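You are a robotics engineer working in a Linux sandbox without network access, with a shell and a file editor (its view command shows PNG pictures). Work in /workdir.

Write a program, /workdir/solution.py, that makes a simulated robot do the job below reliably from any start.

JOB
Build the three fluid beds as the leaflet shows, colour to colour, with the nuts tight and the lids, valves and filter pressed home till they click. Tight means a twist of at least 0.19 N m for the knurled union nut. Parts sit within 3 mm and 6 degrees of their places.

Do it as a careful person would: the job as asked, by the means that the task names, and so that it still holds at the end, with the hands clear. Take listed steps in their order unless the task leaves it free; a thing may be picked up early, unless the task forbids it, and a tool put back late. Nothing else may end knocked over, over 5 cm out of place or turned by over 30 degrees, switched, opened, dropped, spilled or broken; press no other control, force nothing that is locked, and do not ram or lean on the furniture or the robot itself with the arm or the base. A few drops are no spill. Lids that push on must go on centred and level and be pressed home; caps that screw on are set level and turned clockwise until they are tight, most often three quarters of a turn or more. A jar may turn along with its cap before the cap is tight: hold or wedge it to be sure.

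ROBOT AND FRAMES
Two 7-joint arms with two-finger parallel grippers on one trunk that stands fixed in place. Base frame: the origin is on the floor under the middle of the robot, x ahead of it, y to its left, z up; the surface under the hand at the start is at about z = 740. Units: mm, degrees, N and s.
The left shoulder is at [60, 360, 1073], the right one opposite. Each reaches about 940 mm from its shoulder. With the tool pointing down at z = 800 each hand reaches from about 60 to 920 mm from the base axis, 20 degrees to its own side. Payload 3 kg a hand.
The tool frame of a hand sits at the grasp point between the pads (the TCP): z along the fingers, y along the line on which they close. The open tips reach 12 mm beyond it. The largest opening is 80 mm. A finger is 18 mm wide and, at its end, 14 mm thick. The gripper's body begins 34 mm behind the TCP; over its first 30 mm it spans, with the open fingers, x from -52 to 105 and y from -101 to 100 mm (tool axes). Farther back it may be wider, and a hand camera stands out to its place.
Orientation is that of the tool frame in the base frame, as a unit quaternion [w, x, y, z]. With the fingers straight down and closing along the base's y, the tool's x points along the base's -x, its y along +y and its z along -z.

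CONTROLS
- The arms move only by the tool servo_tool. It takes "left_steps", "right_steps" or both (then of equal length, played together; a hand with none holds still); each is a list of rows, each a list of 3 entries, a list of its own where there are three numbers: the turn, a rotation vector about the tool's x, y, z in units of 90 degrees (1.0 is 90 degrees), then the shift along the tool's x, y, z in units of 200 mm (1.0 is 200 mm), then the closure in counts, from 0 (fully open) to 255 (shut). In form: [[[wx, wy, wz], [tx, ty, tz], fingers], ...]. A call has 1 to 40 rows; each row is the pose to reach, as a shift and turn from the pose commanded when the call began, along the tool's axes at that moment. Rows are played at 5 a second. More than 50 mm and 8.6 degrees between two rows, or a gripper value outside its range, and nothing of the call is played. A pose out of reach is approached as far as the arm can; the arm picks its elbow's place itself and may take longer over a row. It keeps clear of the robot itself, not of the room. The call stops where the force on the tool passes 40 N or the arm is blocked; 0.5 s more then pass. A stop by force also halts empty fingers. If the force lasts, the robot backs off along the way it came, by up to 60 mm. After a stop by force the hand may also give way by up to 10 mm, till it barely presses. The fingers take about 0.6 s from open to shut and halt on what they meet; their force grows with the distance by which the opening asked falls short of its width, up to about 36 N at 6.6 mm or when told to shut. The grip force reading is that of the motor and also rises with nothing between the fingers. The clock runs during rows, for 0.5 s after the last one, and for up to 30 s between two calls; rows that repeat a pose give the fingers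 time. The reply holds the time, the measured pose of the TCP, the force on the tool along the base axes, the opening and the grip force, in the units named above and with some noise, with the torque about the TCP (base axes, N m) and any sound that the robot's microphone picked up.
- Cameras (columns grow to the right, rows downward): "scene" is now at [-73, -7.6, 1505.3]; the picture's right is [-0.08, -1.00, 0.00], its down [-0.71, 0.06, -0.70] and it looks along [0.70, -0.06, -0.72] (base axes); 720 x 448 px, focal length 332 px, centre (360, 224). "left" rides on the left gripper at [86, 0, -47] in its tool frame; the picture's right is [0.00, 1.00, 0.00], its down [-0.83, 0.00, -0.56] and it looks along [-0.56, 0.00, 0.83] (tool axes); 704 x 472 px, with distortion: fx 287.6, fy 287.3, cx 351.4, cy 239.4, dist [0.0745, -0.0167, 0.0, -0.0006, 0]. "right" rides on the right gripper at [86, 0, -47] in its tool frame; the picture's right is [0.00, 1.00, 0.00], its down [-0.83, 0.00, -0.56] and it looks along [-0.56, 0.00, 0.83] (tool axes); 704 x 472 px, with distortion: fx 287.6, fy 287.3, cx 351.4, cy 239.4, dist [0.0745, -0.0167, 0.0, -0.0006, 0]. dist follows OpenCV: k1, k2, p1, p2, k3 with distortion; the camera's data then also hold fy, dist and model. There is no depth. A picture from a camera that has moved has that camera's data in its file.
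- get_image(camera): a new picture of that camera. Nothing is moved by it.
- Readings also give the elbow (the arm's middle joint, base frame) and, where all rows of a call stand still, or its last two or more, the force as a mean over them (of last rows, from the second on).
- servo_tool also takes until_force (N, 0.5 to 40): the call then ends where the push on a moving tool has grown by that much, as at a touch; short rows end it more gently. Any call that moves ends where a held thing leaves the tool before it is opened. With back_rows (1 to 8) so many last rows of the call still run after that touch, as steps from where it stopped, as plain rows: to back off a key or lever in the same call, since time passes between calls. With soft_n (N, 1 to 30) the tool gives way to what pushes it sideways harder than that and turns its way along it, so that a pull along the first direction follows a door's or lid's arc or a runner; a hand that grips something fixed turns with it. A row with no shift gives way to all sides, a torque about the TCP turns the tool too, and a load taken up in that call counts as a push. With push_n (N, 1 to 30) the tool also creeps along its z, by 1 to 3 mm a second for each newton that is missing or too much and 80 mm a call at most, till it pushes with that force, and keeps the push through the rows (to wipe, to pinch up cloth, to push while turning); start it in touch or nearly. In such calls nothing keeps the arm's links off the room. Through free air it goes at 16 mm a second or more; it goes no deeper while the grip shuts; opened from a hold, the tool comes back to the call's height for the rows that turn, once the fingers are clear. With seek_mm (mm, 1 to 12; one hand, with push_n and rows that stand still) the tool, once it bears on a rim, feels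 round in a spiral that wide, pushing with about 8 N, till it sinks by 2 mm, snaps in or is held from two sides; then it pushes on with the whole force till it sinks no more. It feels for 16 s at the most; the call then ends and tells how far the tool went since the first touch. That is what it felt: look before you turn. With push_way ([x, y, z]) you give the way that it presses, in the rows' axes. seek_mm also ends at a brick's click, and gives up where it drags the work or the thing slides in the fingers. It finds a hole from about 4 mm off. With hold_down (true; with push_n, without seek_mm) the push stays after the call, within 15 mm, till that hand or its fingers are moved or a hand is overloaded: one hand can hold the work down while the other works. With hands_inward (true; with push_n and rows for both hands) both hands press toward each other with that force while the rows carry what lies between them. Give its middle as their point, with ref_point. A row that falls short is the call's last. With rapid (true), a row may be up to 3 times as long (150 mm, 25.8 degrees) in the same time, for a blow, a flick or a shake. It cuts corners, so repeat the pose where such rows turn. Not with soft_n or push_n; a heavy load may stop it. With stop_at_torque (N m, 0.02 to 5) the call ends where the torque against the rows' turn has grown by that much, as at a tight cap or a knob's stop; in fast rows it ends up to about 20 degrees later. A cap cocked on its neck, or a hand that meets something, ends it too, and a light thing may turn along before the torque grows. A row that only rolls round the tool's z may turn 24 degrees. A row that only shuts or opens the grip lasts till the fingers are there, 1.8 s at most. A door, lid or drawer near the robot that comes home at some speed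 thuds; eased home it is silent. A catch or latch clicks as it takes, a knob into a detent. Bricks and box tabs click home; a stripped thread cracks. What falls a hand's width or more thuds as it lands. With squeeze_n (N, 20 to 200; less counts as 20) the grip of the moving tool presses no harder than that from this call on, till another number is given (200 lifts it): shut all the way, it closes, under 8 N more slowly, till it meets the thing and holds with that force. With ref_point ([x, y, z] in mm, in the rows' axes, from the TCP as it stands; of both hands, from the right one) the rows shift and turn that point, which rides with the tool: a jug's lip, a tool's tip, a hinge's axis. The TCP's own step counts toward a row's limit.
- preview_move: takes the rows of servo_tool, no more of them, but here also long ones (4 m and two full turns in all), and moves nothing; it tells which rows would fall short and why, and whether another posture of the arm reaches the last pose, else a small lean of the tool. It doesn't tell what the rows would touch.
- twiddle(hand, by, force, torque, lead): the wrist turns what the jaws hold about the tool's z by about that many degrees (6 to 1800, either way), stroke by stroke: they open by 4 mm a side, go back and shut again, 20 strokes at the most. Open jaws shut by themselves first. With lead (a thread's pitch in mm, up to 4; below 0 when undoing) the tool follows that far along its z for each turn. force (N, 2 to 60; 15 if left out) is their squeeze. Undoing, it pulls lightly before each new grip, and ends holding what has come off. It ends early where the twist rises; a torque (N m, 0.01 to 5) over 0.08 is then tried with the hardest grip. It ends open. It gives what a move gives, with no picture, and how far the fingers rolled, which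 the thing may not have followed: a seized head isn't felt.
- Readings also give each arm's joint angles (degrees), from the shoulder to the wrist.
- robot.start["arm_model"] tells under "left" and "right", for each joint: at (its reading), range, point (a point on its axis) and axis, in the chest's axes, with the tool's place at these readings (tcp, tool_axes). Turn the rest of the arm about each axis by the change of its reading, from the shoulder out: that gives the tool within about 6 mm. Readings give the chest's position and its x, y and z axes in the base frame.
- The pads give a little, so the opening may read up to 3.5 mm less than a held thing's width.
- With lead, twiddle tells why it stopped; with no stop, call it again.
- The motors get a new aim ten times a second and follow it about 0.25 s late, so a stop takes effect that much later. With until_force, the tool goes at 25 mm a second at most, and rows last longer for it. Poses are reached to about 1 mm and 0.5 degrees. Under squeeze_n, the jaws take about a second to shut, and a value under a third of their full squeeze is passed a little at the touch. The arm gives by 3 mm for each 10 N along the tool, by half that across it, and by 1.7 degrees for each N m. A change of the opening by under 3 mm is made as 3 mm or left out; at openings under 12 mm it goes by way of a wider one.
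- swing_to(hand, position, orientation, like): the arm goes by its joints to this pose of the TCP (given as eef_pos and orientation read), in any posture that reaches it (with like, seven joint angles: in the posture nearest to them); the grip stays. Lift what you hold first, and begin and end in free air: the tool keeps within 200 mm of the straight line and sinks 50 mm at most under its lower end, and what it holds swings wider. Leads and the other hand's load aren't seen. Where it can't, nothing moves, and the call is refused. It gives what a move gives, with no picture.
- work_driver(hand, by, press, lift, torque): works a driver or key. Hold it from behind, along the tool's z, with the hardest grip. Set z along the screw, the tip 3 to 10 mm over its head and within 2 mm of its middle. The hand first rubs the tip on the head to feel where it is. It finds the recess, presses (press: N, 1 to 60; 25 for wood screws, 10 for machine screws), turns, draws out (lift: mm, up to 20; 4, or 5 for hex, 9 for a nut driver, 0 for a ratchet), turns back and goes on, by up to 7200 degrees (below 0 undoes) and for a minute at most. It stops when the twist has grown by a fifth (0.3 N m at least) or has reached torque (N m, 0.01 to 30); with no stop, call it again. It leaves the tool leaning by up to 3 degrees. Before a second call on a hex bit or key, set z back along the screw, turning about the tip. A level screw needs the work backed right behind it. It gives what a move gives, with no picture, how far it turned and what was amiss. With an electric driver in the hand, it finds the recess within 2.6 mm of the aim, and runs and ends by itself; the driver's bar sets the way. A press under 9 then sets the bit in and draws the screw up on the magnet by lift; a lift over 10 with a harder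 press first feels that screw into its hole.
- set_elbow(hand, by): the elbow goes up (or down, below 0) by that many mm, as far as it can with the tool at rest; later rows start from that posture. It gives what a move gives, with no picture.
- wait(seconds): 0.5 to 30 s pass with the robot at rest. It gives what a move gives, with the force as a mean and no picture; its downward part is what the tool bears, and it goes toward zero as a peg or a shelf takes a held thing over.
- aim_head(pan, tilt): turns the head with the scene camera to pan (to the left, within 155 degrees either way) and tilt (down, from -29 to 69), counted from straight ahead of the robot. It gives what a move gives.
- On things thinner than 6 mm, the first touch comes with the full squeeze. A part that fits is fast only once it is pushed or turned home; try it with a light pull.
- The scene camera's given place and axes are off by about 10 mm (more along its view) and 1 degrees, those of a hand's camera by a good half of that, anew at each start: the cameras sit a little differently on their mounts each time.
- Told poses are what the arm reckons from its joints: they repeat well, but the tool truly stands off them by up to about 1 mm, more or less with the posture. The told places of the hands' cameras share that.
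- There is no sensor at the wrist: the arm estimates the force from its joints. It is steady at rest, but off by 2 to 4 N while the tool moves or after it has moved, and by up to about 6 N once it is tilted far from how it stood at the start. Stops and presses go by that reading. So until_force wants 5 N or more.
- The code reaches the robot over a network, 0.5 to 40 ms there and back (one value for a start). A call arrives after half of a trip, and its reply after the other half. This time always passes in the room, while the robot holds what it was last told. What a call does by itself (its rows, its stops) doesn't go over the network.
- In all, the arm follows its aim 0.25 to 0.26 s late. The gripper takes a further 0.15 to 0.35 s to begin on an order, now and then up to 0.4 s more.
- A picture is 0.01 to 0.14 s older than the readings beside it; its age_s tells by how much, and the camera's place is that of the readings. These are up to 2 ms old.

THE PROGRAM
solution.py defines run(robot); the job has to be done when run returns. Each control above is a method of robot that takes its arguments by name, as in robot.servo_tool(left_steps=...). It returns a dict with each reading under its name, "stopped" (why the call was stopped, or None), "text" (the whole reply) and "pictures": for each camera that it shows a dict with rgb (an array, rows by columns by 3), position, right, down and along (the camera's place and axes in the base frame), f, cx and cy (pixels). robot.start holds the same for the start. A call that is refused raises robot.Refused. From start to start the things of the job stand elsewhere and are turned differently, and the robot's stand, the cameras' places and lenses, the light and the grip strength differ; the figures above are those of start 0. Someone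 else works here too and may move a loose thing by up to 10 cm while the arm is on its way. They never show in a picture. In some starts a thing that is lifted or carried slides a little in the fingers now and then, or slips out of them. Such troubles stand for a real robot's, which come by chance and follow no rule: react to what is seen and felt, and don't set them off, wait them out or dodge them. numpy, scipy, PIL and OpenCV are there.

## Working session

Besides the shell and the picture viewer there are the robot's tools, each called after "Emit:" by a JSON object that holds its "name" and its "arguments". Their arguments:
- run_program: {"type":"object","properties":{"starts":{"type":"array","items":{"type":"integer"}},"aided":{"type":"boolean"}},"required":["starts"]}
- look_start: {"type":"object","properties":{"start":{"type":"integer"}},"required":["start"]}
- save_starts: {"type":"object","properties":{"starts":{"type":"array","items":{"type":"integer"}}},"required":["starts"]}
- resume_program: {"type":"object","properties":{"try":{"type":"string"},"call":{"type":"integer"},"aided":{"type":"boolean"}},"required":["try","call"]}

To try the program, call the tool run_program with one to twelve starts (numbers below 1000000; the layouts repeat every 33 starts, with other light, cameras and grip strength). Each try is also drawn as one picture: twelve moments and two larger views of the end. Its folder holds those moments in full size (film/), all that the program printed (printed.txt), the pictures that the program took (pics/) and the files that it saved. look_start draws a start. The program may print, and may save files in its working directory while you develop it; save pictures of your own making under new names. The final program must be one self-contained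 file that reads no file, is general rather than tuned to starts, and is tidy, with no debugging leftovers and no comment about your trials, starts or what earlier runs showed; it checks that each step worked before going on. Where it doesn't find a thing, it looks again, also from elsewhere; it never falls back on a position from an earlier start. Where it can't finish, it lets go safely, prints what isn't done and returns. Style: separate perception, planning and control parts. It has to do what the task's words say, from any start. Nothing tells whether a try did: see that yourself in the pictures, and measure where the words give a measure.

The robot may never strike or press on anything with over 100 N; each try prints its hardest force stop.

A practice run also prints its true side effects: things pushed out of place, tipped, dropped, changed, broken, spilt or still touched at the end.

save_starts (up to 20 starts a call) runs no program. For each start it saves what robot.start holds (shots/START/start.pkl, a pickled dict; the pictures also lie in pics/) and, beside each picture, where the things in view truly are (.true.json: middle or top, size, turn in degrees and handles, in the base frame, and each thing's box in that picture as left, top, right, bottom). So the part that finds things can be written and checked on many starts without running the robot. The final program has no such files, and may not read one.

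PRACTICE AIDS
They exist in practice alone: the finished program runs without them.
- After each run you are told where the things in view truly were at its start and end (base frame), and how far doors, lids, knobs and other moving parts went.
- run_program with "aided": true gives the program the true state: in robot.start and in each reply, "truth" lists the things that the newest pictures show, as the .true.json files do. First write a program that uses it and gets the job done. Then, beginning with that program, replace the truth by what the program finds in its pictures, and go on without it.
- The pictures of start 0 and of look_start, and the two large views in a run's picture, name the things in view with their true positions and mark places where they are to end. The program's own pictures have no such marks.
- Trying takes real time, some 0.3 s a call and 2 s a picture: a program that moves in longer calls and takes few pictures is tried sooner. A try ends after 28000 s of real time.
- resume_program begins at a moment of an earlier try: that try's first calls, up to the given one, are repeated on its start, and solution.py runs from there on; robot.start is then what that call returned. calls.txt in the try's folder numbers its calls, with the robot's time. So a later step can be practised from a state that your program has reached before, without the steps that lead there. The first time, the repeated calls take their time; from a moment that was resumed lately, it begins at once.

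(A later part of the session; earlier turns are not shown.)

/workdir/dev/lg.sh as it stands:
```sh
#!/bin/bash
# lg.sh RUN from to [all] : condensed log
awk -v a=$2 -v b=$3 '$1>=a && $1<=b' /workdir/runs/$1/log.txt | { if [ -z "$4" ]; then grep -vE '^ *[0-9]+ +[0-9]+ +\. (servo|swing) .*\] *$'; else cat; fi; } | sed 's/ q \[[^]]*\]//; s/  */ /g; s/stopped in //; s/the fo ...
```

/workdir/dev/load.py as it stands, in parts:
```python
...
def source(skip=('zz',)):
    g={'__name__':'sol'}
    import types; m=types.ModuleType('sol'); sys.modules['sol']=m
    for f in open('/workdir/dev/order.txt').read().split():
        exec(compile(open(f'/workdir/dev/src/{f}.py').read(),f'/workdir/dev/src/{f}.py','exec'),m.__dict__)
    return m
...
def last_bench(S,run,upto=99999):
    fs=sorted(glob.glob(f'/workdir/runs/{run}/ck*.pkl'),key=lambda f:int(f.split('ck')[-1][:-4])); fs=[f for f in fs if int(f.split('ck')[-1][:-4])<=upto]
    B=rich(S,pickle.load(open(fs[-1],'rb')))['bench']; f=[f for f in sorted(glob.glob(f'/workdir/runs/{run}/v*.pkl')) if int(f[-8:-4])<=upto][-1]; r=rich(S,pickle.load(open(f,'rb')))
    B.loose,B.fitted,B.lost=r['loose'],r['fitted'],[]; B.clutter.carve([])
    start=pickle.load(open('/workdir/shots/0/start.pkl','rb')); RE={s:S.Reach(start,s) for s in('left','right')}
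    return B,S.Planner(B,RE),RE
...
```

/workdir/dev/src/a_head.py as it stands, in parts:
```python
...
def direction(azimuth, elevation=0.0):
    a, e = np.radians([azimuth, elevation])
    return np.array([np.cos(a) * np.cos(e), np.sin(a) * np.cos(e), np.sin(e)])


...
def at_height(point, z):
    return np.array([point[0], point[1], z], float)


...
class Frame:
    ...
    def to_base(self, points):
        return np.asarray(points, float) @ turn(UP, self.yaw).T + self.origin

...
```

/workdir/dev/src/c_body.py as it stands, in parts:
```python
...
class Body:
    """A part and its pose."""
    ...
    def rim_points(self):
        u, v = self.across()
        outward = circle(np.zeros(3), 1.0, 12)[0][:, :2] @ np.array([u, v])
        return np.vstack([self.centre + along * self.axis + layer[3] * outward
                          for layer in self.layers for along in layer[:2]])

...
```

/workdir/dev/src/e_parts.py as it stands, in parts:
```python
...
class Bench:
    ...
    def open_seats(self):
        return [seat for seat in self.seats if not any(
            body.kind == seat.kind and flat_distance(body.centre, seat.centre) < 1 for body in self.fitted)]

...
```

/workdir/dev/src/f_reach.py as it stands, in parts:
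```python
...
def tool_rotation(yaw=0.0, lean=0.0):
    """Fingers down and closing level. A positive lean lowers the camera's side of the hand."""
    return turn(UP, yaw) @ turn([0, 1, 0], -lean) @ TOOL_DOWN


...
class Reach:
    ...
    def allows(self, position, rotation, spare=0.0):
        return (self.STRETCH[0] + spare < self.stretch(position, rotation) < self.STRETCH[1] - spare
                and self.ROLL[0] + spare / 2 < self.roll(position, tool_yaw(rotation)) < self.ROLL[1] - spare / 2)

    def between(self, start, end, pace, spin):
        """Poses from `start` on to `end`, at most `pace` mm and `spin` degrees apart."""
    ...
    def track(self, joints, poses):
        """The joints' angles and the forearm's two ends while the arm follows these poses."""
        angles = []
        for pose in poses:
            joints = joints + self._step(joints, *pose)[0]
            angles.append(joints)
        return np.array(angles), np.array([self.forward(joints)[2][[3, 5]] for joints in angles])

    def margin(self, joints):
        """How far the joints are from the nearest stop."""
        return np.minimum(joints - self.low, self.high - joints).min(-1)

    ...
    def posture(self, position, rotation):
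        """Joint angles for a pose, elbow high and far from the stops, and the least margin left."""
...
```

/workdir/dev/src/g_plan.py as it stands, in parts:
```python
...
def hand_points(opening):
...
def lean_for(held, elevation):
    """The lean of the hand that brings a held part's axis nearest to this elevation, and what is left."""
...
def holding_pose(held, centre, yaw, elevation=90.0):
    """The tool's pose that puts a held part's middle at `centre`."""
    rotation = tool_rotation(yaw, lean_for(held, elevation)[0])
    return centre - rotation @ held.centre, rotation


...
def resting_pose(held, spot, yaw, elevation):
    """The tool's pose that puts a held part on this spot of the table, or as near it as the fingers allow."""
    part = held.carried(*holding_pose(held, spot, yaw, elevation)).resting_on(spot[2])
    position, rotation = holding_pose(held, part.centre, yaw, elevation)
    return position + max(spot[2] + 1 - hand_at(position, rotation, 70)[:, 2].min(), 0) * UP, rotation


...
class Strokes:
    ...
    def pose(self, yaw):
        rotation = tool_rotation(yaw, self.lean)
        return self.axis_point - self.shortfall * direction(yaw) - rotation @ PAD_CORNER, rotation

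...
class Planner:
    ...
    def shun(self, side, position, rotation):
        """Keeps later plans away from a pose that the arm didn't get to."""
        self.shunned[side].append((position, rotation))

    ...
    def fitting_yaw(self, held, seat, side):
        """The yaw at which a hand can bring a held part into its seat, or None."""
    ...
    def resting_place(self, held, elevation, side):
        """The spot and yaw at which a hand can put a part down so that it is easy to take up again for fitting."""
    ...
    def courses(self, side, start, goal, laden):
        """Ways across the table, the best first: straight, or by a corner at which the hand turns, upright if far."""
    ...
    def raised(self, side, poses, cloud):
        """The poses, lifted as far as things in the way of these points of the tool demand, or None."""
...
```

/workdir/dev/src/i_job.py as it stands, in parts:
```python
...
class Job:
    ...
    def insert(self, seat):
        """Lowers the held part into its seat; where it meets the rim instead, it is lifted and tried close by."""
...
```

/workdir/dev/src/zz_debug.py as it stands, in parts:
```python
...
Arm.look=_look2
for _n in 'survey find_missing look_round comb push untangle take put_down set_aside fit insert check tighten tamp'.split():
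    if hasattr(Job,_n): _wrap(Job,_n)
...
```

```bash
cd /workdir/dev; grep -n TROUBLE ../runs/028_start0/log.txt | cut -c1-110 | sed 's/  */ /g'; n=$(grep TROUBLE ../runs/028_start0/log.txt | head -1 | awk '{print $1}'); ./lg.sh 028_start0 $((n-15)) $((n+25))
```

```text
358: 215 352 TROUBLE there is no free way for the left hand
365: 220 374 TROUBLE there is no free way for the left hand
925: 553 1011 TROUBLE the right arm was stopped: stopped in row 2 (right hand): the force on the tool pas
1765:1166 2002 TROUBLE the fingers met something beside the orange lid
1789:1176 2027 TROUBLE the fingers met something beside the orange lid
1813:1186 2047 TROUBLE the fingers met something beside the orange lid
1837:1196 2059 TROUBLE the fingers met something beside the orange lid
1864:1208 2084 TROUBLE the left arm was stopped: stopped in row 9 (left hand): the arm was blocked (fo
1892:1221 2112 TROUBLE the orange lid had to be pushed along
1928:1241 2170 TROUBLE the orange lid had to be pushed along
1974:1272 2246 TROUBLE the right arm was stopped: stopped in row 7 (right hand): the arm was blocked (f
2001:1284 2272 TROUBLE the right arm was stopped: stopped in row 8 (right hand): the arm was blocked (
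2038:1306 2319 TROUBLE the left arm was stopped: stopped in row 5 (left hand): the arm was blocked (fo
 200 look look_round
 200 measure ring [543.2 57.7 742.3] t1 h-122 left
 200 -> ring [543.3 58. 743.4] t0 h0 true [544.0, 58.0, 744.0] tilt 0 err [-0.7 0. -0.6]
 200 take valve [535.8 57.6 748.5] t66 h-176 
 202 look take
 202 measure valve [535.8 57.6 748.5] t66 h-176 left
 202 -> valve [534.8 57. 753.2] t54 h-174 true [536.0, 57.0, 752.0] tilt 60 err [-1.2 -0. 1.2]
 205 look take
 205 measure valve [534.8 57. 753.2] t54 h-174 left
 205 -> valve [533.4 56.8 752.9] t55 h-175 true [536.0, 57.0, 752.0] tilt 60 err [-2.6 -0.2 0.9]
 205 grip valve [533.4 56.8 752.9] t55 h-175 
 211 held valve [-7.8 0. 13.6] t135 h0 left yaw 5 lean 10 open 29
 211 put_down 6.5
 215 TROUBLE there is no free way for the left hand
 216 put_down 6.5
 220 TROUBLE there is no free way for the left hand
 221 put_down 6.5
 227 find_missing
 227 comb left -50
 227 comb right -50
 227 comb left -140
 227 comb right -140
 227 fit ring [0. -95. 17.] t0 h0
 227 take ring [543.3 58. 743.4] t0 h0 
 233 look take
 233 measure ring [543.3 58. 743.4] t0 h0 left
 233 -> ring [543.3 57.7 743.4] t0 h0 true [544.0, 58.0, 744.0] tilt 0 err [-0.7 -0.3 -0.6]
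 236 look take
 236 measure ring [543.3 57.7 743.4] t0 h0 left
 236 -> ring [543.3 57.8 743.4] t0 h0 true [544.0, 58.0, 744.0] tilt 0 err [-0.7 -0.2 -0.6]
 236 grip ring [543.3 57.8 743.4] t0 h0 
```

```bash
cd /workdir/dev; sed -i 's/look_round comb push/look_round push/' src/zz_debug.py; sed -i 's#| sed .s/ q#| grep -v " comb " | sed '"'"'s/ q#' lg.sh; awk '$1>=211 && $1<=223' ../runs/028_start0/log.txt | sed 's/  */ /g' | cut -c1-150; echo; ./lg.sh 028_start0 545 556 all; echo;  ./lg.sh 028_start0 1156 1168 all
```

```text
 211 329 . servo l 3 until_f [523.5 55.8 794.7] F [ 1.2 0.2 -1.4] Mz -0.05 w 16.8 q [ 29 28 3 129 -28 17 63] 
 211 329 held valve [-7.8 0. 13.6] t135 h0 left yaw 5 lean 10 open 29
 211 329 put_down 6.5
 212 348 . servo l 5 [523.4 55.6 794.6] F [ 1.2 0. -1.5] Mz -0.06 w 16.8 q [ 29 28 3 129 -28 17 63] 
 213 350 . servo l 7 [522.5 55.7 968.7] F [ 1.3 -0.3 -2. ] Mz 0.0 w 16.8 q [ 23 6 11 130 -13 37 50] 
 214 351 . servo l 1 [522.4 55.5 968.7] F [ 1.1 -0.3 -1.5] Mz 0.01 w 16.8 q [ 23 6 11 130 -13 37 50] 
 215 352 . swing l 0 [523.1 54.7 970. ] F [ 0.4 -0.3 -0.4] Mz -0.05 w 16.8 q [ 33 8 1 124 0 48 34] 
 215 352 TROUBLE there is no free way for the left hand
 216 353 . servo l 5 [523.4 54.8 970.2] F [ 0.2 0.2 -0.4] Mz -0.03 w 16.8 q [ 33 8 1 124 0 48 34] 
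 216 353 put_down 6.5
 217 372 . servo l 5 [523.4 54.8 970.2] F [ 0.3 0.2 -0.3] Mz -0.03 w 16.7 q [ 33 8 1 124 0 48 34] 
 218 372 . servo l 1 [523.4 54.8 970.2] F [ 0.2 0.2 -0.3] Mz -0.03 w 16.7 q [ 33 8 1 124 0 48 34] 
 219 373 . servo l 1 [523.4 54.8 970.2] F [ 0.2 0.2 -0.4] Mz -0.03 w 16.7 q [ 33 8 1 124 0 48 34] 
 220 374 . swing l 0 [523.4 54.8 970.2] F [ 0.2 0.1 -0.4] Mz -0.02 w 16.7 q [ 33 8 1 124 0 48 34] 
 220 374 TROUBLE there is no free way for the left hand
 221 376 . servo l 5 [523.4 54.8 970.2] F [ 0.3 0.2 -0.4] Mz -0.02 w 16.7 q [ 33 8 1 124 0 48 34] 
 221 376 put_down 6.5
 222 382 . servo l 30 [451.2 99.1 785. ] F [ 0. 0.3 -0.9] Mz 0.02 w 16.7 q [ -2 26 30 140 -38 22 -96] 
 223 385 . servo l 11 [451.1 104. 784.6] F [-1.3 -2.1 0.1] Mz -0.09 w 16.7 q [ -18 47 46 116 -16 66 -141] 

 545 . swing l 0 [599.8 80.2 970.2] F [0.5 -0.8 -1.2] Mz 0.04 w 67.9 
 546 . servo l 11 [401.6 390.9 1329.4] F [-0.4 -0.8 0.7] Mz -0.01 w 67.9 
 547 . swing l 0 [400.2 390.5 1329.8] F [-0.2 -1.1 0.1] Mz 0.01 w 67.9 
 548 . servo r 1 [400.2 -389.4 1330.] F [-0.1 1.8 -1.] Mz 0.14 w 68.0 
 549 . servo r 8 [460. -378.6 1060.6] F [-2.4 0.5 1.5] Mz 0.11 w 68.0 
 550 . swing r 0 [460.3 -379.8 1060.5] F [-1.3 0.4 -0.3] Mz 0.13 w 68.0 
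 551 . servo r 16 [658.2 -17.8 903.5] F [-0.7 2.4 -0.5] Mz 0.3 w 68.0 
 552 . swing r 0 [651.2 10.1 861.4] F [-2.8 1.9 2.2] Mz 0.04 w 68.2 STOP stopped (right hand): the force on the tool passed its limit at 40 N (the rea
 553 . servo r 4 [651.8 7.4 861.] F [-1.8 3. 2.7] Mz 0.01 w 68.0 STOP row 2 (right hand): the force on the tool passed its limit at 40 N (the readings
 553 TROUBLE the right arm was stopped: row 2 (right hand): the force on the tool passed its limit at 40 N (the readings are from after the stop)
 553 find_missing
 553 tighten nut [0. 0. 32.7] t0 h0
 554 . servo r 6 [657.8 -16.5 906.] F [-1.1 1.6 -0.8] Mz 0.05 w 68.0 
 555 . swing r 0 [658. -16.4 906.4] F [-2.1 2.2 -1.7] Mz 0.15 w 68.0 
 556 . servo r 3 [658.6 -17.1 856.4] F [-1.8 3.1 -1.1] Mz 0.19 w 68.0 

1156 1981 servo l 2 [674.2 -14.2 942.4] F [0.6 0.3 -1.5] Mz 0.08 w 79.8 
1157 1986 servo l 22 [788.2 71.3 874.6] F [0.1 -0.7 -1.2] Mz -0.01 w 79.8 
1158 1987 servo l 6 [806.6 85.9 861.9] F [0.7 0.3 -0.1] Mz 0.29 w 79.8 
1159 1987 take
1159 1987 orange lid [853.7 58.6 746.1] t2 h135 left
1159 1987 orange lid [853.4 58.4 746.9] t0 h0 true [676.0, 80.0, 847.0] tilt 0 err [177.4 -21.6 -100.1]
1160 1994 servo l 26 [807.1 103.2 847.5] F [-0.6 -0.9 0.] Mz 0.01 w 79.8 
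1161 1997 servo l 11 [852.9 58.1 805.1] F [0.8 0.8 -1.6] Mz 0.08 w 79.8 
1162 1998 servo l 2 [852.9 58.1 805.2] F [0.8 0.8 -1.7] Mz 0.09 w 58.8 
1163 1998 take
1163 1998 orange lid [853.4 58.4 746.9] t0 h0 left
1163 1998 orange lid [852.7 59.6 746.9] t0 h0 true [676.0, 80.0, 847.0] tilt 0 err [176.7 -20.4 -100.1]
1163 1998 orange lid [852.7 59.6 746.9] t0 h0 
1164 1999 servo l 3 [853.1 59.9 805.3] F [1.1 0.5 -1.8] Mz 0.16 w 58.8 
1165 2002 servo l 10 until_f [855.2 59.8 767.] F [0.1 0.7 -0.5] Mz 0.11 w 58.8 
1166 2002 servo l 1 [853. 59.6 791.3] F [0.7 1.8 -0.6] Mz 0.05 w 58.8 
1166 2002 the fingers met something beside the orange lid
1166 2002
1166 2002 orange lid [0. -95. 79.5] t0 h0
1166 2002 orange lid [852.7 59.6 746.9] t0 h0
1166 2002 orange lid [852.7 59.6 746.9] t0 h0 
1167 2004 servo l 2 [852.5 59.8 791.4] F [0.9 1.5 -1.] Mz 0.0 w 79.8 
1168 2012 servo l 33 [798.1 59.1 862.8] F [-1. -0.6 -0.5] Mz 0.01 w 79.8 
```

```bash
cd /workdir/dev; cat > raw.sh <<'E'
#!/bin/bash
# raw.sh RUN from to : log lines with joints
awk -v a=$2 -v b=$3 '$1>=a && $1<=b' /workdir/runs/$1/log.txt | grep -v " comb " | sed 's/  */ /g; s/\[ /[/g; s/ \]/]/g; s/ Mz [^ ]*//; s/stopped in //; s/the force on the tool changed by as much as was asked.*/touch/; s/; the commanded pose.*//; s/^ //' | cut -d' ' -f1,3- | cut -c1-${W:-170}
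E
chmod +x raw.sh; ./raw.sh 028_start0 550 555 | grep " \. "; echo; ./raw.sh 028_start0 1157 1310 | grep -vE "look|measure|find_missing| fit " | awk 'NR<75'
```

```text
550 . swing r 0 [460.3 -379.8 1060.5] F [-1.3 0.4 -0.3] w 68.0 q [-4 -25 1 146 1 59 -4] 
551 . servo r 16 [658.2 -17.8 903.5] F [-0.7 2.4 -0.5] w 68.0 q [22 30 9 109 -42 25 64] 
552 . swing r 0 [651.2 10.1 861.4] F [-2.8 1.9 2.2] w 68.2 q [40 35 -10 109 -35 12 46] STOP stopped (right hand): the force on the tool passed its limit at 40 N (the read
553 . servo r 4 [651.8 7.4 861.] F [-1.8 3. 2.7] w 68.0 q [44 36 -15 110 -37 9 52] STOP row 2 (right hand): the force on the tool passed its limit at 40 N (the readings a
554 . servo r 6 [657.8 -16.5 906.] F [-1.1 1.6 -0.8] w 68.0 q [38 29 -9 110 -25 21 53] 
555 . swing r 0 [658. -16.4 906.4] F [-2.1 2.2 -1.7] w 68.0 q [83 49 -52 120 15 -10 40] 

1157 . servo l 22 [788.2 71.3 874.6] F [0.1 -0.7 -1.2] w 79.8 q [3 53 26 76 -35 45 -143] 
1158 . servo l 6 [806.6 85.9 861.9] F [0.7 0.3 -0.1] w 79.8 q [-6 57 34 78 -37 36 -172] 
1159 -> orange lid [853.4 58.4 746.9] t0 h0 true [676.0, 80.0, 847.0] tilt 0 err [177.4 -21.6 -100.1]
1160 . servo l 26 [807.1 103.2 847.5] F [-0.6 -0.9 0.] w 79.8 q [12 64 13 51 -12 66 -26] 
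1161 . servo l 11 [852.9 58.1 805.1] F [0.8 0.8 -1.6] w 79.8 q [11 67 14 63 -12 22 -6] 
1162 . servo l 2 [852.9 58.1 805.2] F [0.8 0.8 -1.7] w 58.8 q [11 67 14 63 -12 22 -6] 
1163 -> orange lid [852.7 59.6 746.9] t0 h0 true [676.0, 80.0, 847.0] tilt 0 err [176.7 -20.4 -100.1]
1163 grip orange lid [852.7 59.6 746.9] t0 h0 
1164 . servo l 3 [853.1 59.9 805.3] F [1.1 0.5 -1.8] w 58.8 q [11 67 14 64 -12 21 -6] 
1165 . servo l 10 until_f [855.2 59.8 767.] F [0.1 0.7 -0.5] w 58.8 q [12 73 14 58 -12 20 -7] 
1166 . servo l 1 [853. 59.6 791.3] F [0.7 1.8 -0.6] w 58.8 q [11 69 14 62 -12 20 -7] 
1166 TROUBLE the fingers met something beside the orange lid
1166 set_aside orange lid [852.7 59.6 746.9] t0 h0
1166 take orange lid [852.7 59.6 746.9] t0 h0 
1167 . servo l 2 [852.5 59.8 791.4] F [0.9 1.5 -1.] w 79.8 q [11 69 14 62 -12 20 -7] 
1168 . servo l 33 [798.1 59.1 862.8] F [-1. -0.6 -0.5] w 79.8 q [6 54 24 75 -42 40 -133] 
1169 -> orange lid [853.1 58. 746.9] t0 h0 true [677.0, 80.0, 847.0] tilt 0 err [176.1 -22. -100.1]
1170 . servo l 27 [797.6 102.9 834.4] F [0.3 -2.7 0.2] w 79.8 q [16 61 6 57 -6 62 3] 
1171 . servo l 11 [852.2 58.3 805.5] F [1.6 -0.4 -1.1] w 79.8 q [25 67 -6 62 -15 25 36] 
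1172 . servo l 2 [852.3 57.8 806.3] F [1.5 -0.5 -1.] w 58.8 q [25 67 -6 62 -15 25 36] 
1173 -> orange lid [852.3 59. 746.9] t0 h0 true [677.0, 80.0, 847.0] tilt 0 err [175.3 -21. -100.1]
1173 grip orange lid [852.3 59. 746.9] t0 h0 
1174 . servo l 3 [852.4 59. 806.4] F [1.4 -0.6 -1.3] w 58.8 q [25 67 -6 62 -15 25 36] 
1175 . servo l 11 until_f [856.8 54.8 783.7] F [0.2 -0.1 -1.3] w 58.8 q [25 71 -6 57 -15 24 37] STOP row 10 (left hand): the arm was blocked (forearm on something outside
1176 . servo l 1 [856.4 55. 812.] F [0.3 1.2 -1.2] w 58.8 q [25 67 -6 60 -15 25 36] 
1176 TROUBLE the fingers met something beside the orange lid
1176 set_aside orange lid [852.3 59. 746.9] t0 h0
1176 take orange lid [852.3 59. 746.9] t0 h0 
1177 . servo l 2 [856.4 54.9 811.6] F [0.2 1.3 -1.7] w 79.8 q [25 67 -6 60 -15 25 36] 
1178 . servo l 28 [804.3 100.4 902.1] F [0.8 -1.8 0.6] w 79.8 q [6 61 26 52 -24 71 -132] 
1179 . servo l 13 [804.6 86.6 861.7] F [0.1 0.2 -0.4] w 79.8 q [-5 56 33 78 -37 36 -172] 
1180 -> orange lid [853.2 58.4 746.9] t0 h0 true [677.0, 80.0, 847.0] tilt 0 err [176.2 -21.6 -100.1]
1181 . servo l 7 [851.4 60.9 812.6] F [0.6 2.7 -1.8] w 79.8 q [2 71 21 68 -46 -1 -162] 
1182 . servo l 2 [842.8 68.1 814.6] F [0.6 2.4 -1.6] w 58.8 q [3 68 18 72 -47 -4 -159] STOP row 1 (left hand): the arm was blocked (forearm on something outside)
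1183 -> orange lid [853.7 58.1 746.9] t0 h0 true [678.0, 80.0, 847.0] tilt 0 err [175.7 -21.9 -100.1]
1183 grip orange lid [853.7 58.1 746.9] t0 h0 
1184 . servo l 4 [851.2 59.6 814.5] F [0. 1.7 -0.3] w 58.8 q [2 70 20 68 -47 -1 -161] 
1185 . servo l 12 until_f [843.4 66.4 817.2] F [0.3 2.2 -1.4] w 58.8 q [3 68 18 72 -48 -4 -158] STOP row 3 (left hand): the arm was blocked (forearm on something outside)
1186 . servo l 1 [843.2 66. 847.] F [0.8 1.9 -0.5] w 58.8 q [2 64 20 75 -48 -2 -158] 
1186 TROUBLE the fingers met something beside the orange lid
1186 set_aside orange lid [853.7 58.1 746.9] t0 h0
1186 take orange lid [853.7 58.1 746.9] t0 h0 
1187 . servo l 2 [843.3 66.1 846.9] F [1. 2.1 -0.7] w 79.8 q [2 64 20 75 -48 -2 -158] 
1188 . servo l 9 [799.1 58.1 863.5] F [1.6 -1.3 -1.3] w 79.8 q [11 53 16 76 -32 37 -138] 
1189 -> orange lid [853.5 59.2 746.9] t0 h0 true [678.0, 80.0, 847.0] tilt 0 err [175.5 -20.8 -100.1]
1190 . servo l 7 [851.9 58.9 812.7] F [-0.4 0.6 -1.4] w 79.8 q [28 66 -15 66 -53 8 -102] 
1191 . servo l 2 [852.1 59.1 812.5] F [0. 0.6 -1.8] w 58.8 q [27 66 -14 66 -53 8 -103] 
1192 -> orange lid [853.9 58.7 746.9] t0 h0 true [679.0, 79.0, 848.0] tilt 2 err [174.9 -20.3 -101.1]
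1192 grip orange lid [853.9 58.7 746.9] t0 h0 
1193 . servo l 3 [851.2 59.5 811.] F [0.4 0.4 -2.1] w 58.8 q [28 66 -14 67 -53 8 -102] 
1194 . servo l 3 [851.2 59. 811.3] F [0.2 0.5 -2.1] w 58.8 q [28 66 -14 67 -53 8 -102] 
1195 . servo l 11 until_f [845.4 66. 817.5] F [0.1 1.2 -3.3] w 58.8 q [29 64 -17 70 -55 6 -99] STOP row 3 (left hand): the arm was blocked (forearm on something outside)
1196 . servo l 1 [845.6 65.9 847.9] F [1.3 0. -3.] w 58.8 q [28 60 -15 73 -55 7 -102] 
1196 TROUBLE the fingers met something beside the orange lid
1196 set_aside orange lid [853.9 58.7 746.9] t0 h0
1197 . servo l 2 [845.7 65.9 847.7] F [1.5 0.2 -3.1] w 79.8 q [28 60 -15 73 -55 7 -102] 
1198 . servo l 7 [802.6 58.7 926.1] F [0. 0.8 -0.8] w 79.8 q [10 48 18 75 -30 43 -140] 
1200 . servo l 25 [834.8 110.8 925.1] F [-0.5 1.2 -0.2] w 79.8 q [10 59 12 52 -1 63 -54] 
1202 . servo l 17 [808.2 27.1 924.8] F [1. 0.1 -1.1] w 79.8 q [32 63 -14 44 1 68 61] 
1203 -> orange lid [853. 58.8 746.9] t0 h0 true [678.0, 80.0, 847.0] tilt 0 err [175. -21.2 -100.1]
1203 untangle 
1203 push orange lid [853. 58.8 746.9] t0 h0 left [853. 14.1 767.2] [[-0.8 0. 0.6]
1204 . servo l 2 [808.2 27.1 924.9] F [1. 0.1 -1.] w 7.7 q [32 63 -14 44 1 68 61] 
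1205 . servo l 9 [852.1 13.1 810.8] F [0.6 1.1 -2.3] w 7.7 q [35 71 -18 59 -13 17 46] STOP row 9 (left hand): the arm was blocked (forearm on something outside)
1206 . servo l 7 [852.4 13.6 967.7] F [1.3 1.3 -2.6] w 7.7 q [35 53 -16 68 -13 26 40] 
1207 . servo l 8 [599.9 13. 969.4] F [1.9 0.6 -2.1] w 7.7 q [81 23 -51 125 -38 9 74] 
1208 . swing l 0 [599.7 13.1 969.8] F [0.4 0.1 -1.3] w 7.7 q [33 22 0 104 0 54 32] 
1208 TROUBLE the left arm was stopped: row 9 (left hand): the arm was blocked (forearm on something outside)
1208 set_aside orange lid [853. 58.8 746.9] t0 h0
1209 . servo l 2 [599.8 13.2 969.7] F [0.3 0. -1.2] w 79.6 q [33 22 0 104 0 54 32] 
1210 . servo l 22 [780.4 53.8 932.1] F [-0.1 -0.5 -1.6] w 79.6 q [13 46 16 75 -32 51 -119] 
1211 . servo l 5 [802.4 59.6 926.2] F [-0.1 0. -2.5] w 79.6 q [8 48 21 75 -34 43 -138] 
1213 . servo l 25 [834.2 111.2 925.2] F [-1.1 0.6 -1.4] w 79.6 q [8 59 15 52 -4 63 -53] 
1215 . servo l 17 [808.4 27.9 924.6] F [-0.2 0.3 -1.] w 79.6 q [31 63 -11 44 -1 68 62] 
```

View /workdir/runs/028_start0/film.png

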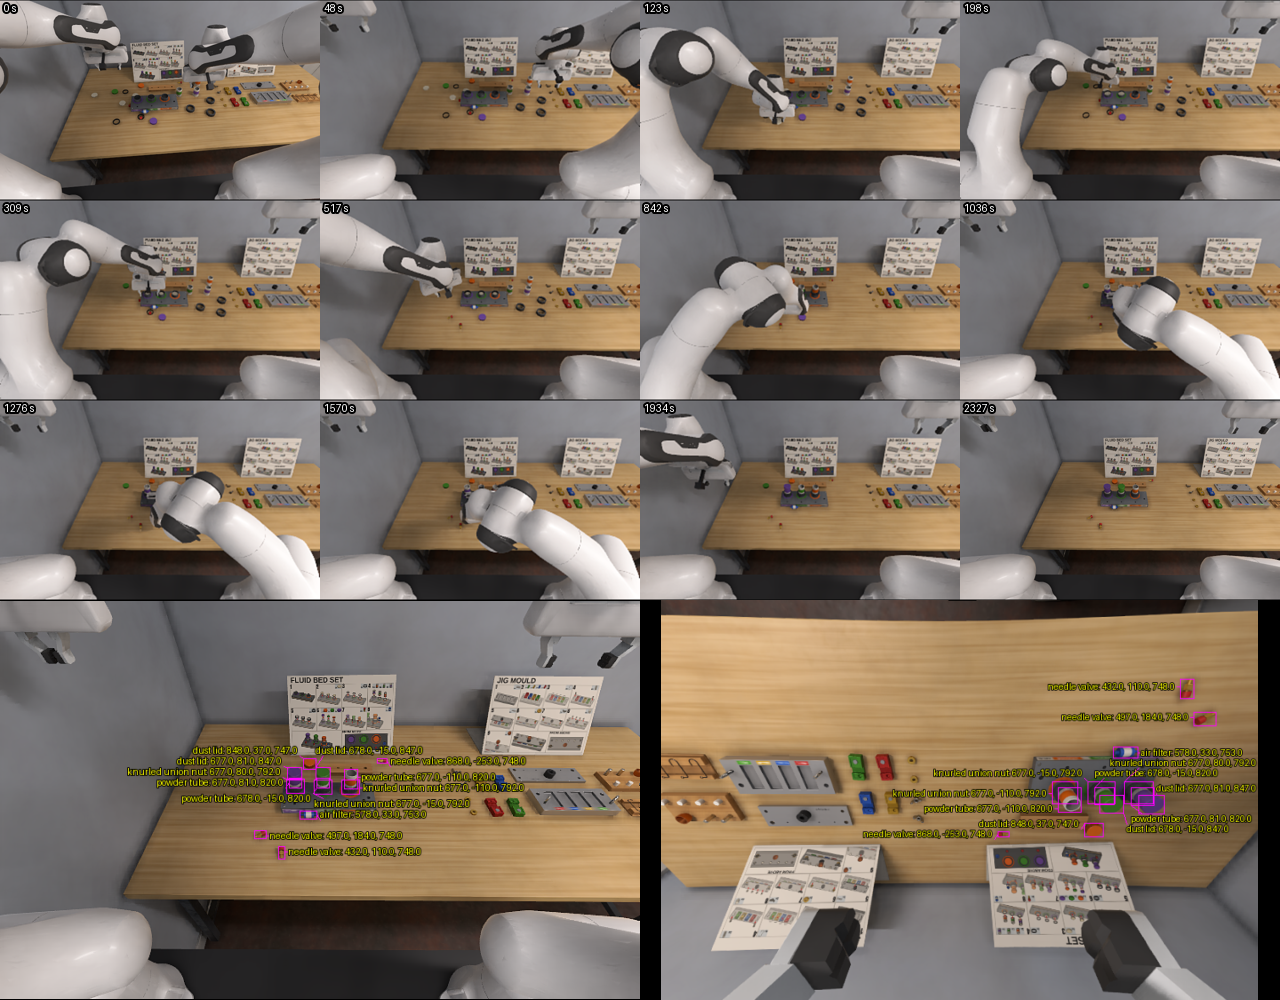

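```bash
cd /workdir/dev
tr() { grep TROUBLE ../runs/$1/log.txt | cut -c1-120 | sed 's/  */ /g'; }; tr 028_start1; n=$(grep "TROUBLE.*blocked" ../runs/028_start1/log.txt | head -1 | awk '{print $1}'); ./raw.sh 028_start1 $((n-7)) $((n));  n=$(grep "TROUBLE there is no" ../runs/028_start1/log.txt | head -1 | awk '{print $1}'); echo; ./lg.sh 028_start1 $((n-75)) $((n-8)) | grep -vE "look |measure"; ./raw.sh 028_start1 $((n-7)) $((n+1))
```

```text
 101 141 TROUBLE the disc is no longer where it was
 201 300 TROUBLE the left arm was stopped: stopped in row 26 (left hand): the held thing left the tool; the comm
 207 306 TROUBLE the ring is not in its seat
 221 349 TROUBLE the ring is no longer where it was
1114 1884 TROUBLE the left arm was stopped: stopped in row 8 (left hand): the arm was blocked (forearm on somethi
1166 1974 TROUBLE the left arm was stopped: stopped in row 9 (left hand): the held thing left the tool; the comma
1185 2015 TROUBLE the left arm was stopped: stopped in row 6 (left hand): the held thing left the tool; the comma
1226 2114 TROUBLE there is no free way for the left hand
1231 2126 TROUBLE there is no free way for the left hand
1236 2145 TROUBLE there is no free way for the left hand
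1241 2158 TROUBLE there is no free way for the left hand
1246 2171 TROUBLE there is no free way for the left hand
1251 2188 TROUBLE there is no free way for the left hand
1256 2206 TROUBLE there is no free way for the left hand
1261 2221 TROUBLE there is no free way for the left hand
1266 2234 TROUBLE there is no free way for the left hand
1107 . servo l 1 [920.9 194.6 763.6] F [0.7 2.1 1.3] w 59.0 q [12 82 -7 47 -32 6 -136] 
1108 . servo l 2 [920.9 194.7 763.6] F [0.8 2. 1.4] w 45.5 q [12 82 -7 47 -32 6 -136] 
1109 . servo l 3 until_f [920.6 194.7 792.9] F [1.8 2.1 -0.2] w 45.5 q [12 76 -7 54 -33 5 -135] 
1109 held orange lid [-9.7 0. 12.4] t133 h0 left yaw -180 lean -47 open 59
1109 put_down 90.0
1110 . servo l 24 [811.5 177.8 788.] F [2.7 1.3 1.3] w 45.5 q [48 66 -41 87 -22 14 -90] STOP row 8 (left hand): the arm was blocked (forearm on something outside)
1111 . servo l 5 [811.4 177.9 788.1] F [2.4 1.5 1.4] w 45.5 q [48 66 -41 87 -22 14 -90] heard: snap
1112 . servo l 8 [811.1 177.9 969.7] F [2.4 0.1 1.9] w 45.5 q [51 44 -42 94 -25 25 -102] 
1113 . servo l 7 [599.8 177.6 969.6] F [2.2 0.6 1.5] w 45.5 q [98 26 -77 135 -48 20 -76] 
1114 . swing l 0 [600.1 177.9 970.1] F [0.4 1. -1.4] w 45.5 q [20 11 -2 120 1 49 18] 
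1114 TROUBLE the left arm was stopped: row 8 (left hand): the arm was blocked (forearm on something outside)

1152 1940 inspect
1152 1940 orange lid [627.9 -109.2 847.2] t1 h90 rise -1.0 true [627.0, -110.0, 847.0] tilt 0 err [0.9 0.8 0.2]
1152 1940 15 3
1152 1940 valve [-64. 95. 9.3] t0 h0
1152 1940
1152 1940 valve [-64. 95. 9.3] t0 h0
1152 1940 valve [720.3 166.4 748.5] t85 h-51
1152 1940 valve [720.3 166.4 748.5] t85 h-51 
1155 1953 take
1155 1953 valve [720.3 166.4 748.5] t85 h-51 left
1155 1953 valve [720.3 166.7 748.7] t84 h-52 true [689.0, -150.0, 748.0] tilt 84 err [31.3 316.7 0.7]
1158 1958 take
1158 1958 valve [720.3 166.7 748.7] t84 h-52 left
1158 1958 valve [719.7 166.3 748.7] t84 h-51 true [689.0, -150.0, 748.0] tilt 84 err [30.7 316.3 0.7]
1158 1958 valve [719.7 166.3 748.7] t84 h-51 
1164 1969 valve [0.3 -0. 5.5] t97 h90 left yaw -141 lean 0 open 50
1164 1969 6.5
1165 1972 servo l 29 [559.9 196.3 833.8] F [1. 0.7 0.4] Mz -0.07 w 0.0 STOP row 9 (left hand): the held thing left the tool
1166 1974 the left arm was stopped: row 9 (left hand): the held thing left the tool
1166 1974
1166 1974 [560.3 196.7 828.1]
1169 1980 look_round
1171 1983 look_round
1173 1987 look_round
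1173 1987 valve [-64. 95. 9.3] t0 h0
1173 1987 valve [491.6 236.6 748.7] t84 h-8 
1175 2000 take
1175 2000 valve [491.6 236.6 748.7] t84 h-8 left
1175 2000 valve [491.7 236.8 748.7] t84 h-8 true [658.0, -208.0, 748.0] tilt 84 err [-166.3 444.8 0.7]
1178 2004 take
1178 2004 valve [491.7 236.8 748.7] t84 h-8 left
1178 2004 valve [491.8 236.8 748.7] t84 h-8 true [658.0, -208.0, 748.0] tilt 84 err [-166.2 444.8 0.7]
1178 2004 valve [491.8 236.8 748.7] t84 h-8 
1183 2011 valve [3.4 0. 16.7] t143 h180 left yaw -8 lean -47 open 29
1183 2011 valve [-64. 95. 9.3] t0 h0
1183 2011 valve [-64. 95. 9.3] t0 h0
1184 2014 servo l 22 [551.6 170.6 825.9] F [0. 0.3 -0.9] Mz 0.21 w 0.0 STOP row 6 (left hand): the held thing left the tool
1185 2015 the left arm was stopped: row 6 (left hand): the held thing left the tool
1185 2015
1185 2015 [538.6 172.3 815.2]
1188 2019 look_round
1190 2022 look_round
1192 2026 look_round
1192 2026 valve [-64. 95. 9.3] t0 h0
1192 2026 valve [557.1 172.5 748.2] t82 h-27
1192 2026 valve [557.1 172.5 748.2] t82 h-27 
1194 2053 take
1194 2053 valve [557.1 172.5 748.2] t82 h-27 left
1194 2053 valve [557. 172.8 748.7] t84 h-28 true [658.0, -208.0, 748.0] tilt 84 err [-101. 380.8 0.7]
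1197 2059 take
1197 2059 valve [557. 172.8 748.7] t84 h-28 left
1197 2059 valve [556.9 172.8 748.7] t84 h-27 true [658.0, -208.0, 748.0] tilt 84 err [-101.1 380.8 0.7]
1197 2059 valve [556.9 172.8 748.7] t84 h-27 
1205 2073 valve [11.3 0. 6.4] t96 h180 left yaw -27 lean 0 open 29
1205 2073 6.5
1210 2081 valve [427.2 106.5 748.7] t84 h30 
1213 2085 take
1213 2085 valve [427.2 106.5 748.7] t84 h30 left
1213 2085 valve [427.1 106.2 748.7] t84 h29 true [658.0, -208.0, 748.0] tilt 84 err [-230.9 314.2 0.7]
1216 2089 take
1216 2089 valve [427.1 106.2 748.7] t84 h29 left
1216 2089 valve [427.2 106.2 748.7] t84 h30 true [658.0, -208.0, 748.0] tilt 84 err [-230.8 314.2 0.7]
1216 2089 valve [427.2 106.2 748.7] t84 h30 
1219 . servo l 3 [439.8 113.3 758.8] F [-1.2 0.7 -0.5] w 29.7 q [-13 42 34 123 15 54 37] 
1220 . servo l 3 [439.8 113.4 757.9] F [-1.2 0.3 -0.5] w 29.7 q [-13 42 33 123 15 54 37] 
1221 . servo l 2 [439.8 113.4 758.1] F [-0.7 0.1 -0.6] w 16.7 q [-13 42 33 123 15 54 37] 
1222 . servo l 3 until_f [439.6 114. 787.7] F [-1.4 0.7 -1.2] w 16.7 q [-15 38 35 124 16 57 37] 
1222 held valve [3. -0. 17.] t143 h-180 left yaw 30 lean -47 open 29
1222 insert valve [-64. 95. 9.3] t0 h0
1222 line_up valve [-64. 95. 9.3] t0 h0
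1223 . servo l 5 [439.6 113.9 787.5] F [-1.4 0.9 -1.6] w 16.7 q [-15 38 35 124 16 57 37] 
1224 . servo l 8 [439.5 113.8 970.4] F [-1.5 0.6 -1.2] w 16.7 q [-23 13 44 125 27 79 39] 
1225 . servo l 1 [460.4 113.1 969.9] F [-1.6 1. -0.9] w 16.7 q [-22 17 43 121 24 80 41] 
1226 . swing l 0 [460.3 113.2 970.1] F [-1.7 1.1 -1.] w 16.7 q [28 -5 4 141 0 44 31] 
1226 TROUBLE there is no free way for the left hand
1227 . servo l 5 [460.4 113.3 969.8] F [-1.7 1.3 -1.2] w 16.7 q [28 -5 4 141 0 44 31] 
1227 put_down 6.5
```

```bash
cd /workdir/dev; ./raw.sh 028_start1 1227 1232; cat > t_route.py <<'E'
from load import *
S=source()
def why(P,side,joints,start,goal,opening,held,n=8):
    reach=P.reaches[side]; cloud=np.vstack([S.hand_points(round(opening))]+([held.rim_points()] if held else [])); C={}
    for i,stops in enumerate(P.courses(side,start,goal,held is not None)):
        poses=[pose for leg in zip(stops,stops[1:]) for pose in reach.between(*leg,12 if held else 17,3.9)]
        if not all(reach.allows(*p,-40) for p in poses): r='allows'
        elif not (poses:=P.raised(side,stops[:1]+poses,cloud)): r='raised'
        else:
            w=poses[:-1:2]+[poses[-1],goal]; A,F=reach.track(joints,[start]+w); m=reach.margin(A); d=np.abs(np.diff(A,axis=0)).max()
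            r='stops' if m.min()<=min(2,m[0]-1) else 'pace' if d>=S.WRIST_PACE else 'ok'
            if i<n: print(i,stops[1][0],r,A[m.argmin()].round(),m.argmin(),len(m),'pace %.0f'%d,A[-1].round())
        C[r]=C.get(r,0)+1
    print(C)
if __name__=='__main__':
    B,P,RE=last_bench(S,'028_start1',1222); B.loose=[p for p in B.loose if abs(p.centre[0]-427)>3]
    held=S.Body('valve',np.array([3,0,17.]),S.direction(180,90-143)); seat=[s for s in B.open_seats() if s.kind=='valve'][0]
    q=np.array([-15,38,35,124,16,57,37.]); start=(np.array([439.6,113.9,787.5]),S.tool_rotation(30,-47)); fr=B.frames['left']
    yaw=P.fitting_yaw(held,seat,'left'); goal=S.holding_pose(held,fr.to_base(S.at_height(seat.centre,17.7))+16*S.UP,yaw)
    print(yaw,goal[0],RE['left'].posture(*goal),RE['left'].low,RE['left'].high); why(P,'left',q,start,goal,17,held)
E
timeout 300 python t_route.py
```

```text
1227 . servo l 5 [460.4 113.3 969.8] F [-1.7 1.3 -1.2] w 16.7 q [28 -5 4 141 0 44 31] 
1227 put_down 6.5
1228 . servo l 5 [460.4 113.3 969.8] F [-1.6 1.2 -1.1] w 16.7 q [28 -5 4 141 0 44 31] 
1229 . servo l 1 [460.4 113.3 969.8] F [-1.5 1.2 -0.9] w 16.7 q [28 -5 4 141 0 44 31] 
1230 . servo l 1 [460.4 113.3 969.8] F [-1.4 1.3 -1.1] w 16.7 q [28 -5 4 141 0 44 31] 
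1231 . swing l 0 [460.4 113.3 969.8] F [-1.4 1.2 -1.2] w 16.7 q [28 -5 4 141 0 44 31] 
1231 TROUBLE there is no free way for the left hand
1232 . servo l 5 [460.4 113.3 969.8] F [-1.5 1.3 -1.2] w 16.7 q [28 -5 4 141 0 44 31] 
1232 put_down 6.5
-0.07526959272356694 [556.01  80.45 817.64] (array([ 74.98,  39.17, -36.46, 137.46,  19.2 , -16.84,  30.47]), np.float64(16.15982977509829)) [-164.  -99. -164.    6. -164.  -33. -209.] [164.  99. 164. 174. 164. 179. 119.]
0 [556.01  80.45 787.5 ] stops [  66.   35.  -41.  120. -113.   -0.  150.] 14 15 pace 29 [  66.   35.  -41.  120. -113.   -0.  150.]
1 [484.6   80.45 787.5 ] stops [  91.   46.  -62.  122. -130.  -12.  180.] 15 20 pace 54 [  72.   41.  -46.  115. -132.   -6.  175.]
2 [529.6   80.45 787.5 ] stops [  63.   34.  -37.  121. -116.    1.  152.] 18 21 pace 36 [  64.   35.  -38.  120. -114.    0.  151.]
3 [439.6  125.45 787.5 ] stops [  69.   29.  -37.  131. -134.    8.  173.] 15 21 pace 45 [  70.   39.  -45.  117. -124.   -5.  165.]
4 [439.6   80.45 787.5 ] stops [  69.   25.  -32.  130. -139.   13.  181.] 14 21 pace 41 [  70.   39.  -44.  117. -123.   -4.  163.]
5 [484.6  125.45 787.5 ] stops [  76.   41.  -51.  125. -132.   -9.  175.] 16 21 pace 47 [  72.   41.  -46.  115. -131.   -6.  173.]
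6 [484.6   35.45 787.5 ] stops [  77.   38.  -45.  123. -114.   -0.  159.] 18 23 pace 26 [  68.   37.  -43.  119. -119.   -3.  158.]
7 [439.6   35.45 787.5 ] stops [  78.   37.  -42.  126. -119.    3.  166.] 18 24 pace 31 [  69.   38.  -44.  118. -121.   -4.  161.]
{'stops': 49, 'raised': 17, 'allows': 22, 'pace': 2}
```

```bash
cd /workdir/dev; cat > /tmp/t.py <<'E'
import sys; sys.path.insert(0,'/workdir/dev')
from t_route import *
B,P,RE=last_bench(S,'028_start1',1222); B.loose=[p for p in B.loose if abs(p.centre[0]-427)>3]
held=S.Body('valve',np.array([3,0,17.]),S.direction(180,90-143))
q=np.array([28,-5,4,141,0,44,31.]); start=(np.array([460.4,113.3,969.8]),S.tool_rotation(0,0))
for k in range(3):
    spot,yaw=P.resting_place(held,6.5,'left'); p,R=S.resting_pose(held,spot,yaw,6.5); goal=(p+22*S.UP,R)
    print(spot,yaw,goal[0],S.lean_for(held,6.5),RE['left'].posture(*goal)); why(P,'left',q,start,goal,17,held,3); P.shun('left',*goal)
print([(str(p),p.centre) for p in B.loose])
E
timeout 300 python /tmp/t.py
```

```text
[426.93 105.8  740.56] 29.999999999999996 [439.4  113.   780.22] (-46.5, 3.552713678800501e-15) (array([  7.03,  33.34,  14.12, 123.23,  31.1 ,  60.46,  26.61]), np.float64(50.76865011845601))
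0 [439.4  113.   780.22] pace [ 28.  15.   4. 150.  -1.  16.  32.] 1 11 pace 28 [  7.  33.  14. 123.  31.  61.  26.]
1 [439.4  113.   780.22] pace [ 28.  15.   4. 150.  -1.  16.  32.] 1 12 pace 28 [  6.  33.  15. 123.  31.  60.  27.]
2 [484.4  113.   780.22] pace [ 28.  15.   4. 150.  -1.  16.  32.] 1 14 pace 28 [  7.  33.  14. 123.  31.  61.  26.]
{'pace': 56, 'raised': 14, 'allows': 12}
[426.93 105.8  740.56] -90.0 [426.93  91.4  780.22] (-46.5, 3.552713678800501e-15) (array([ 58.34,  34.93, -11.46, 119.12, -25.78,  65.37, -24.02]), np.float64(54.87627979764787))
0 [426.93  91.4  780.22] pace [ 28.  15.   4. 150.  -1.  16.  32.] 1 16 pace 28 [ 37.  35.  10. 118. -38.  71. -16.]
1 [426.93  91.4  780.22] pace [ 28.  15.   4. 150.  -1.  16.  32.] 1 24 pace 28 [ 38.  35.  10. 118. -37.  71. -16.]
2 [471.93  91.4  780.22] pace [ 28.  15.   4. 150.  -1.  16.  32.] 1 25 pace 28 [ 38.  35.   9. 118. -37.  71. -16.]
{'pace': 70, 'raised': 8, 'allows': 12}
[426.93 145.8  740.56] -4.250081204316528e-15 [441.33 145.8  780.22] (-46.5, 3.552713678800501e-15) (array([ 16.75,  36.12,   6.03, 115.05,  13.54,  73.23,  13.83]), np.float64(58.95194449106158))
0 [441.33 145.8  780.22] pace [ 28.  15.   4. 150.  -1.  16.  32.] 1 9 pace 28 [ 13.  36.  10. 115.  11.  73.  16.]
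1 [441.33 113.3  780.22] pace [ 28.  15.   4. 150.  -1.  16.  32.] 1 12 pace 28 [ 11.  37.  11. 115.  10.  73.  16.]
2 [441.33 158.3  780.22] pace [ 28.  15.   4. 150.  -1.  16.  32.] 1 13 pace 28 [ 12.  37.  11. 115.  11.  73.  16.]
{'pace': 65, 'raised': 10, 'allows': 15}
[('valve', array([ 656.81, -206.01,  748.84])), ('valve', array([ 688.29, -149.34,  748.87])), ('filter', array([386.84, -74.08, 753.05]))]
```

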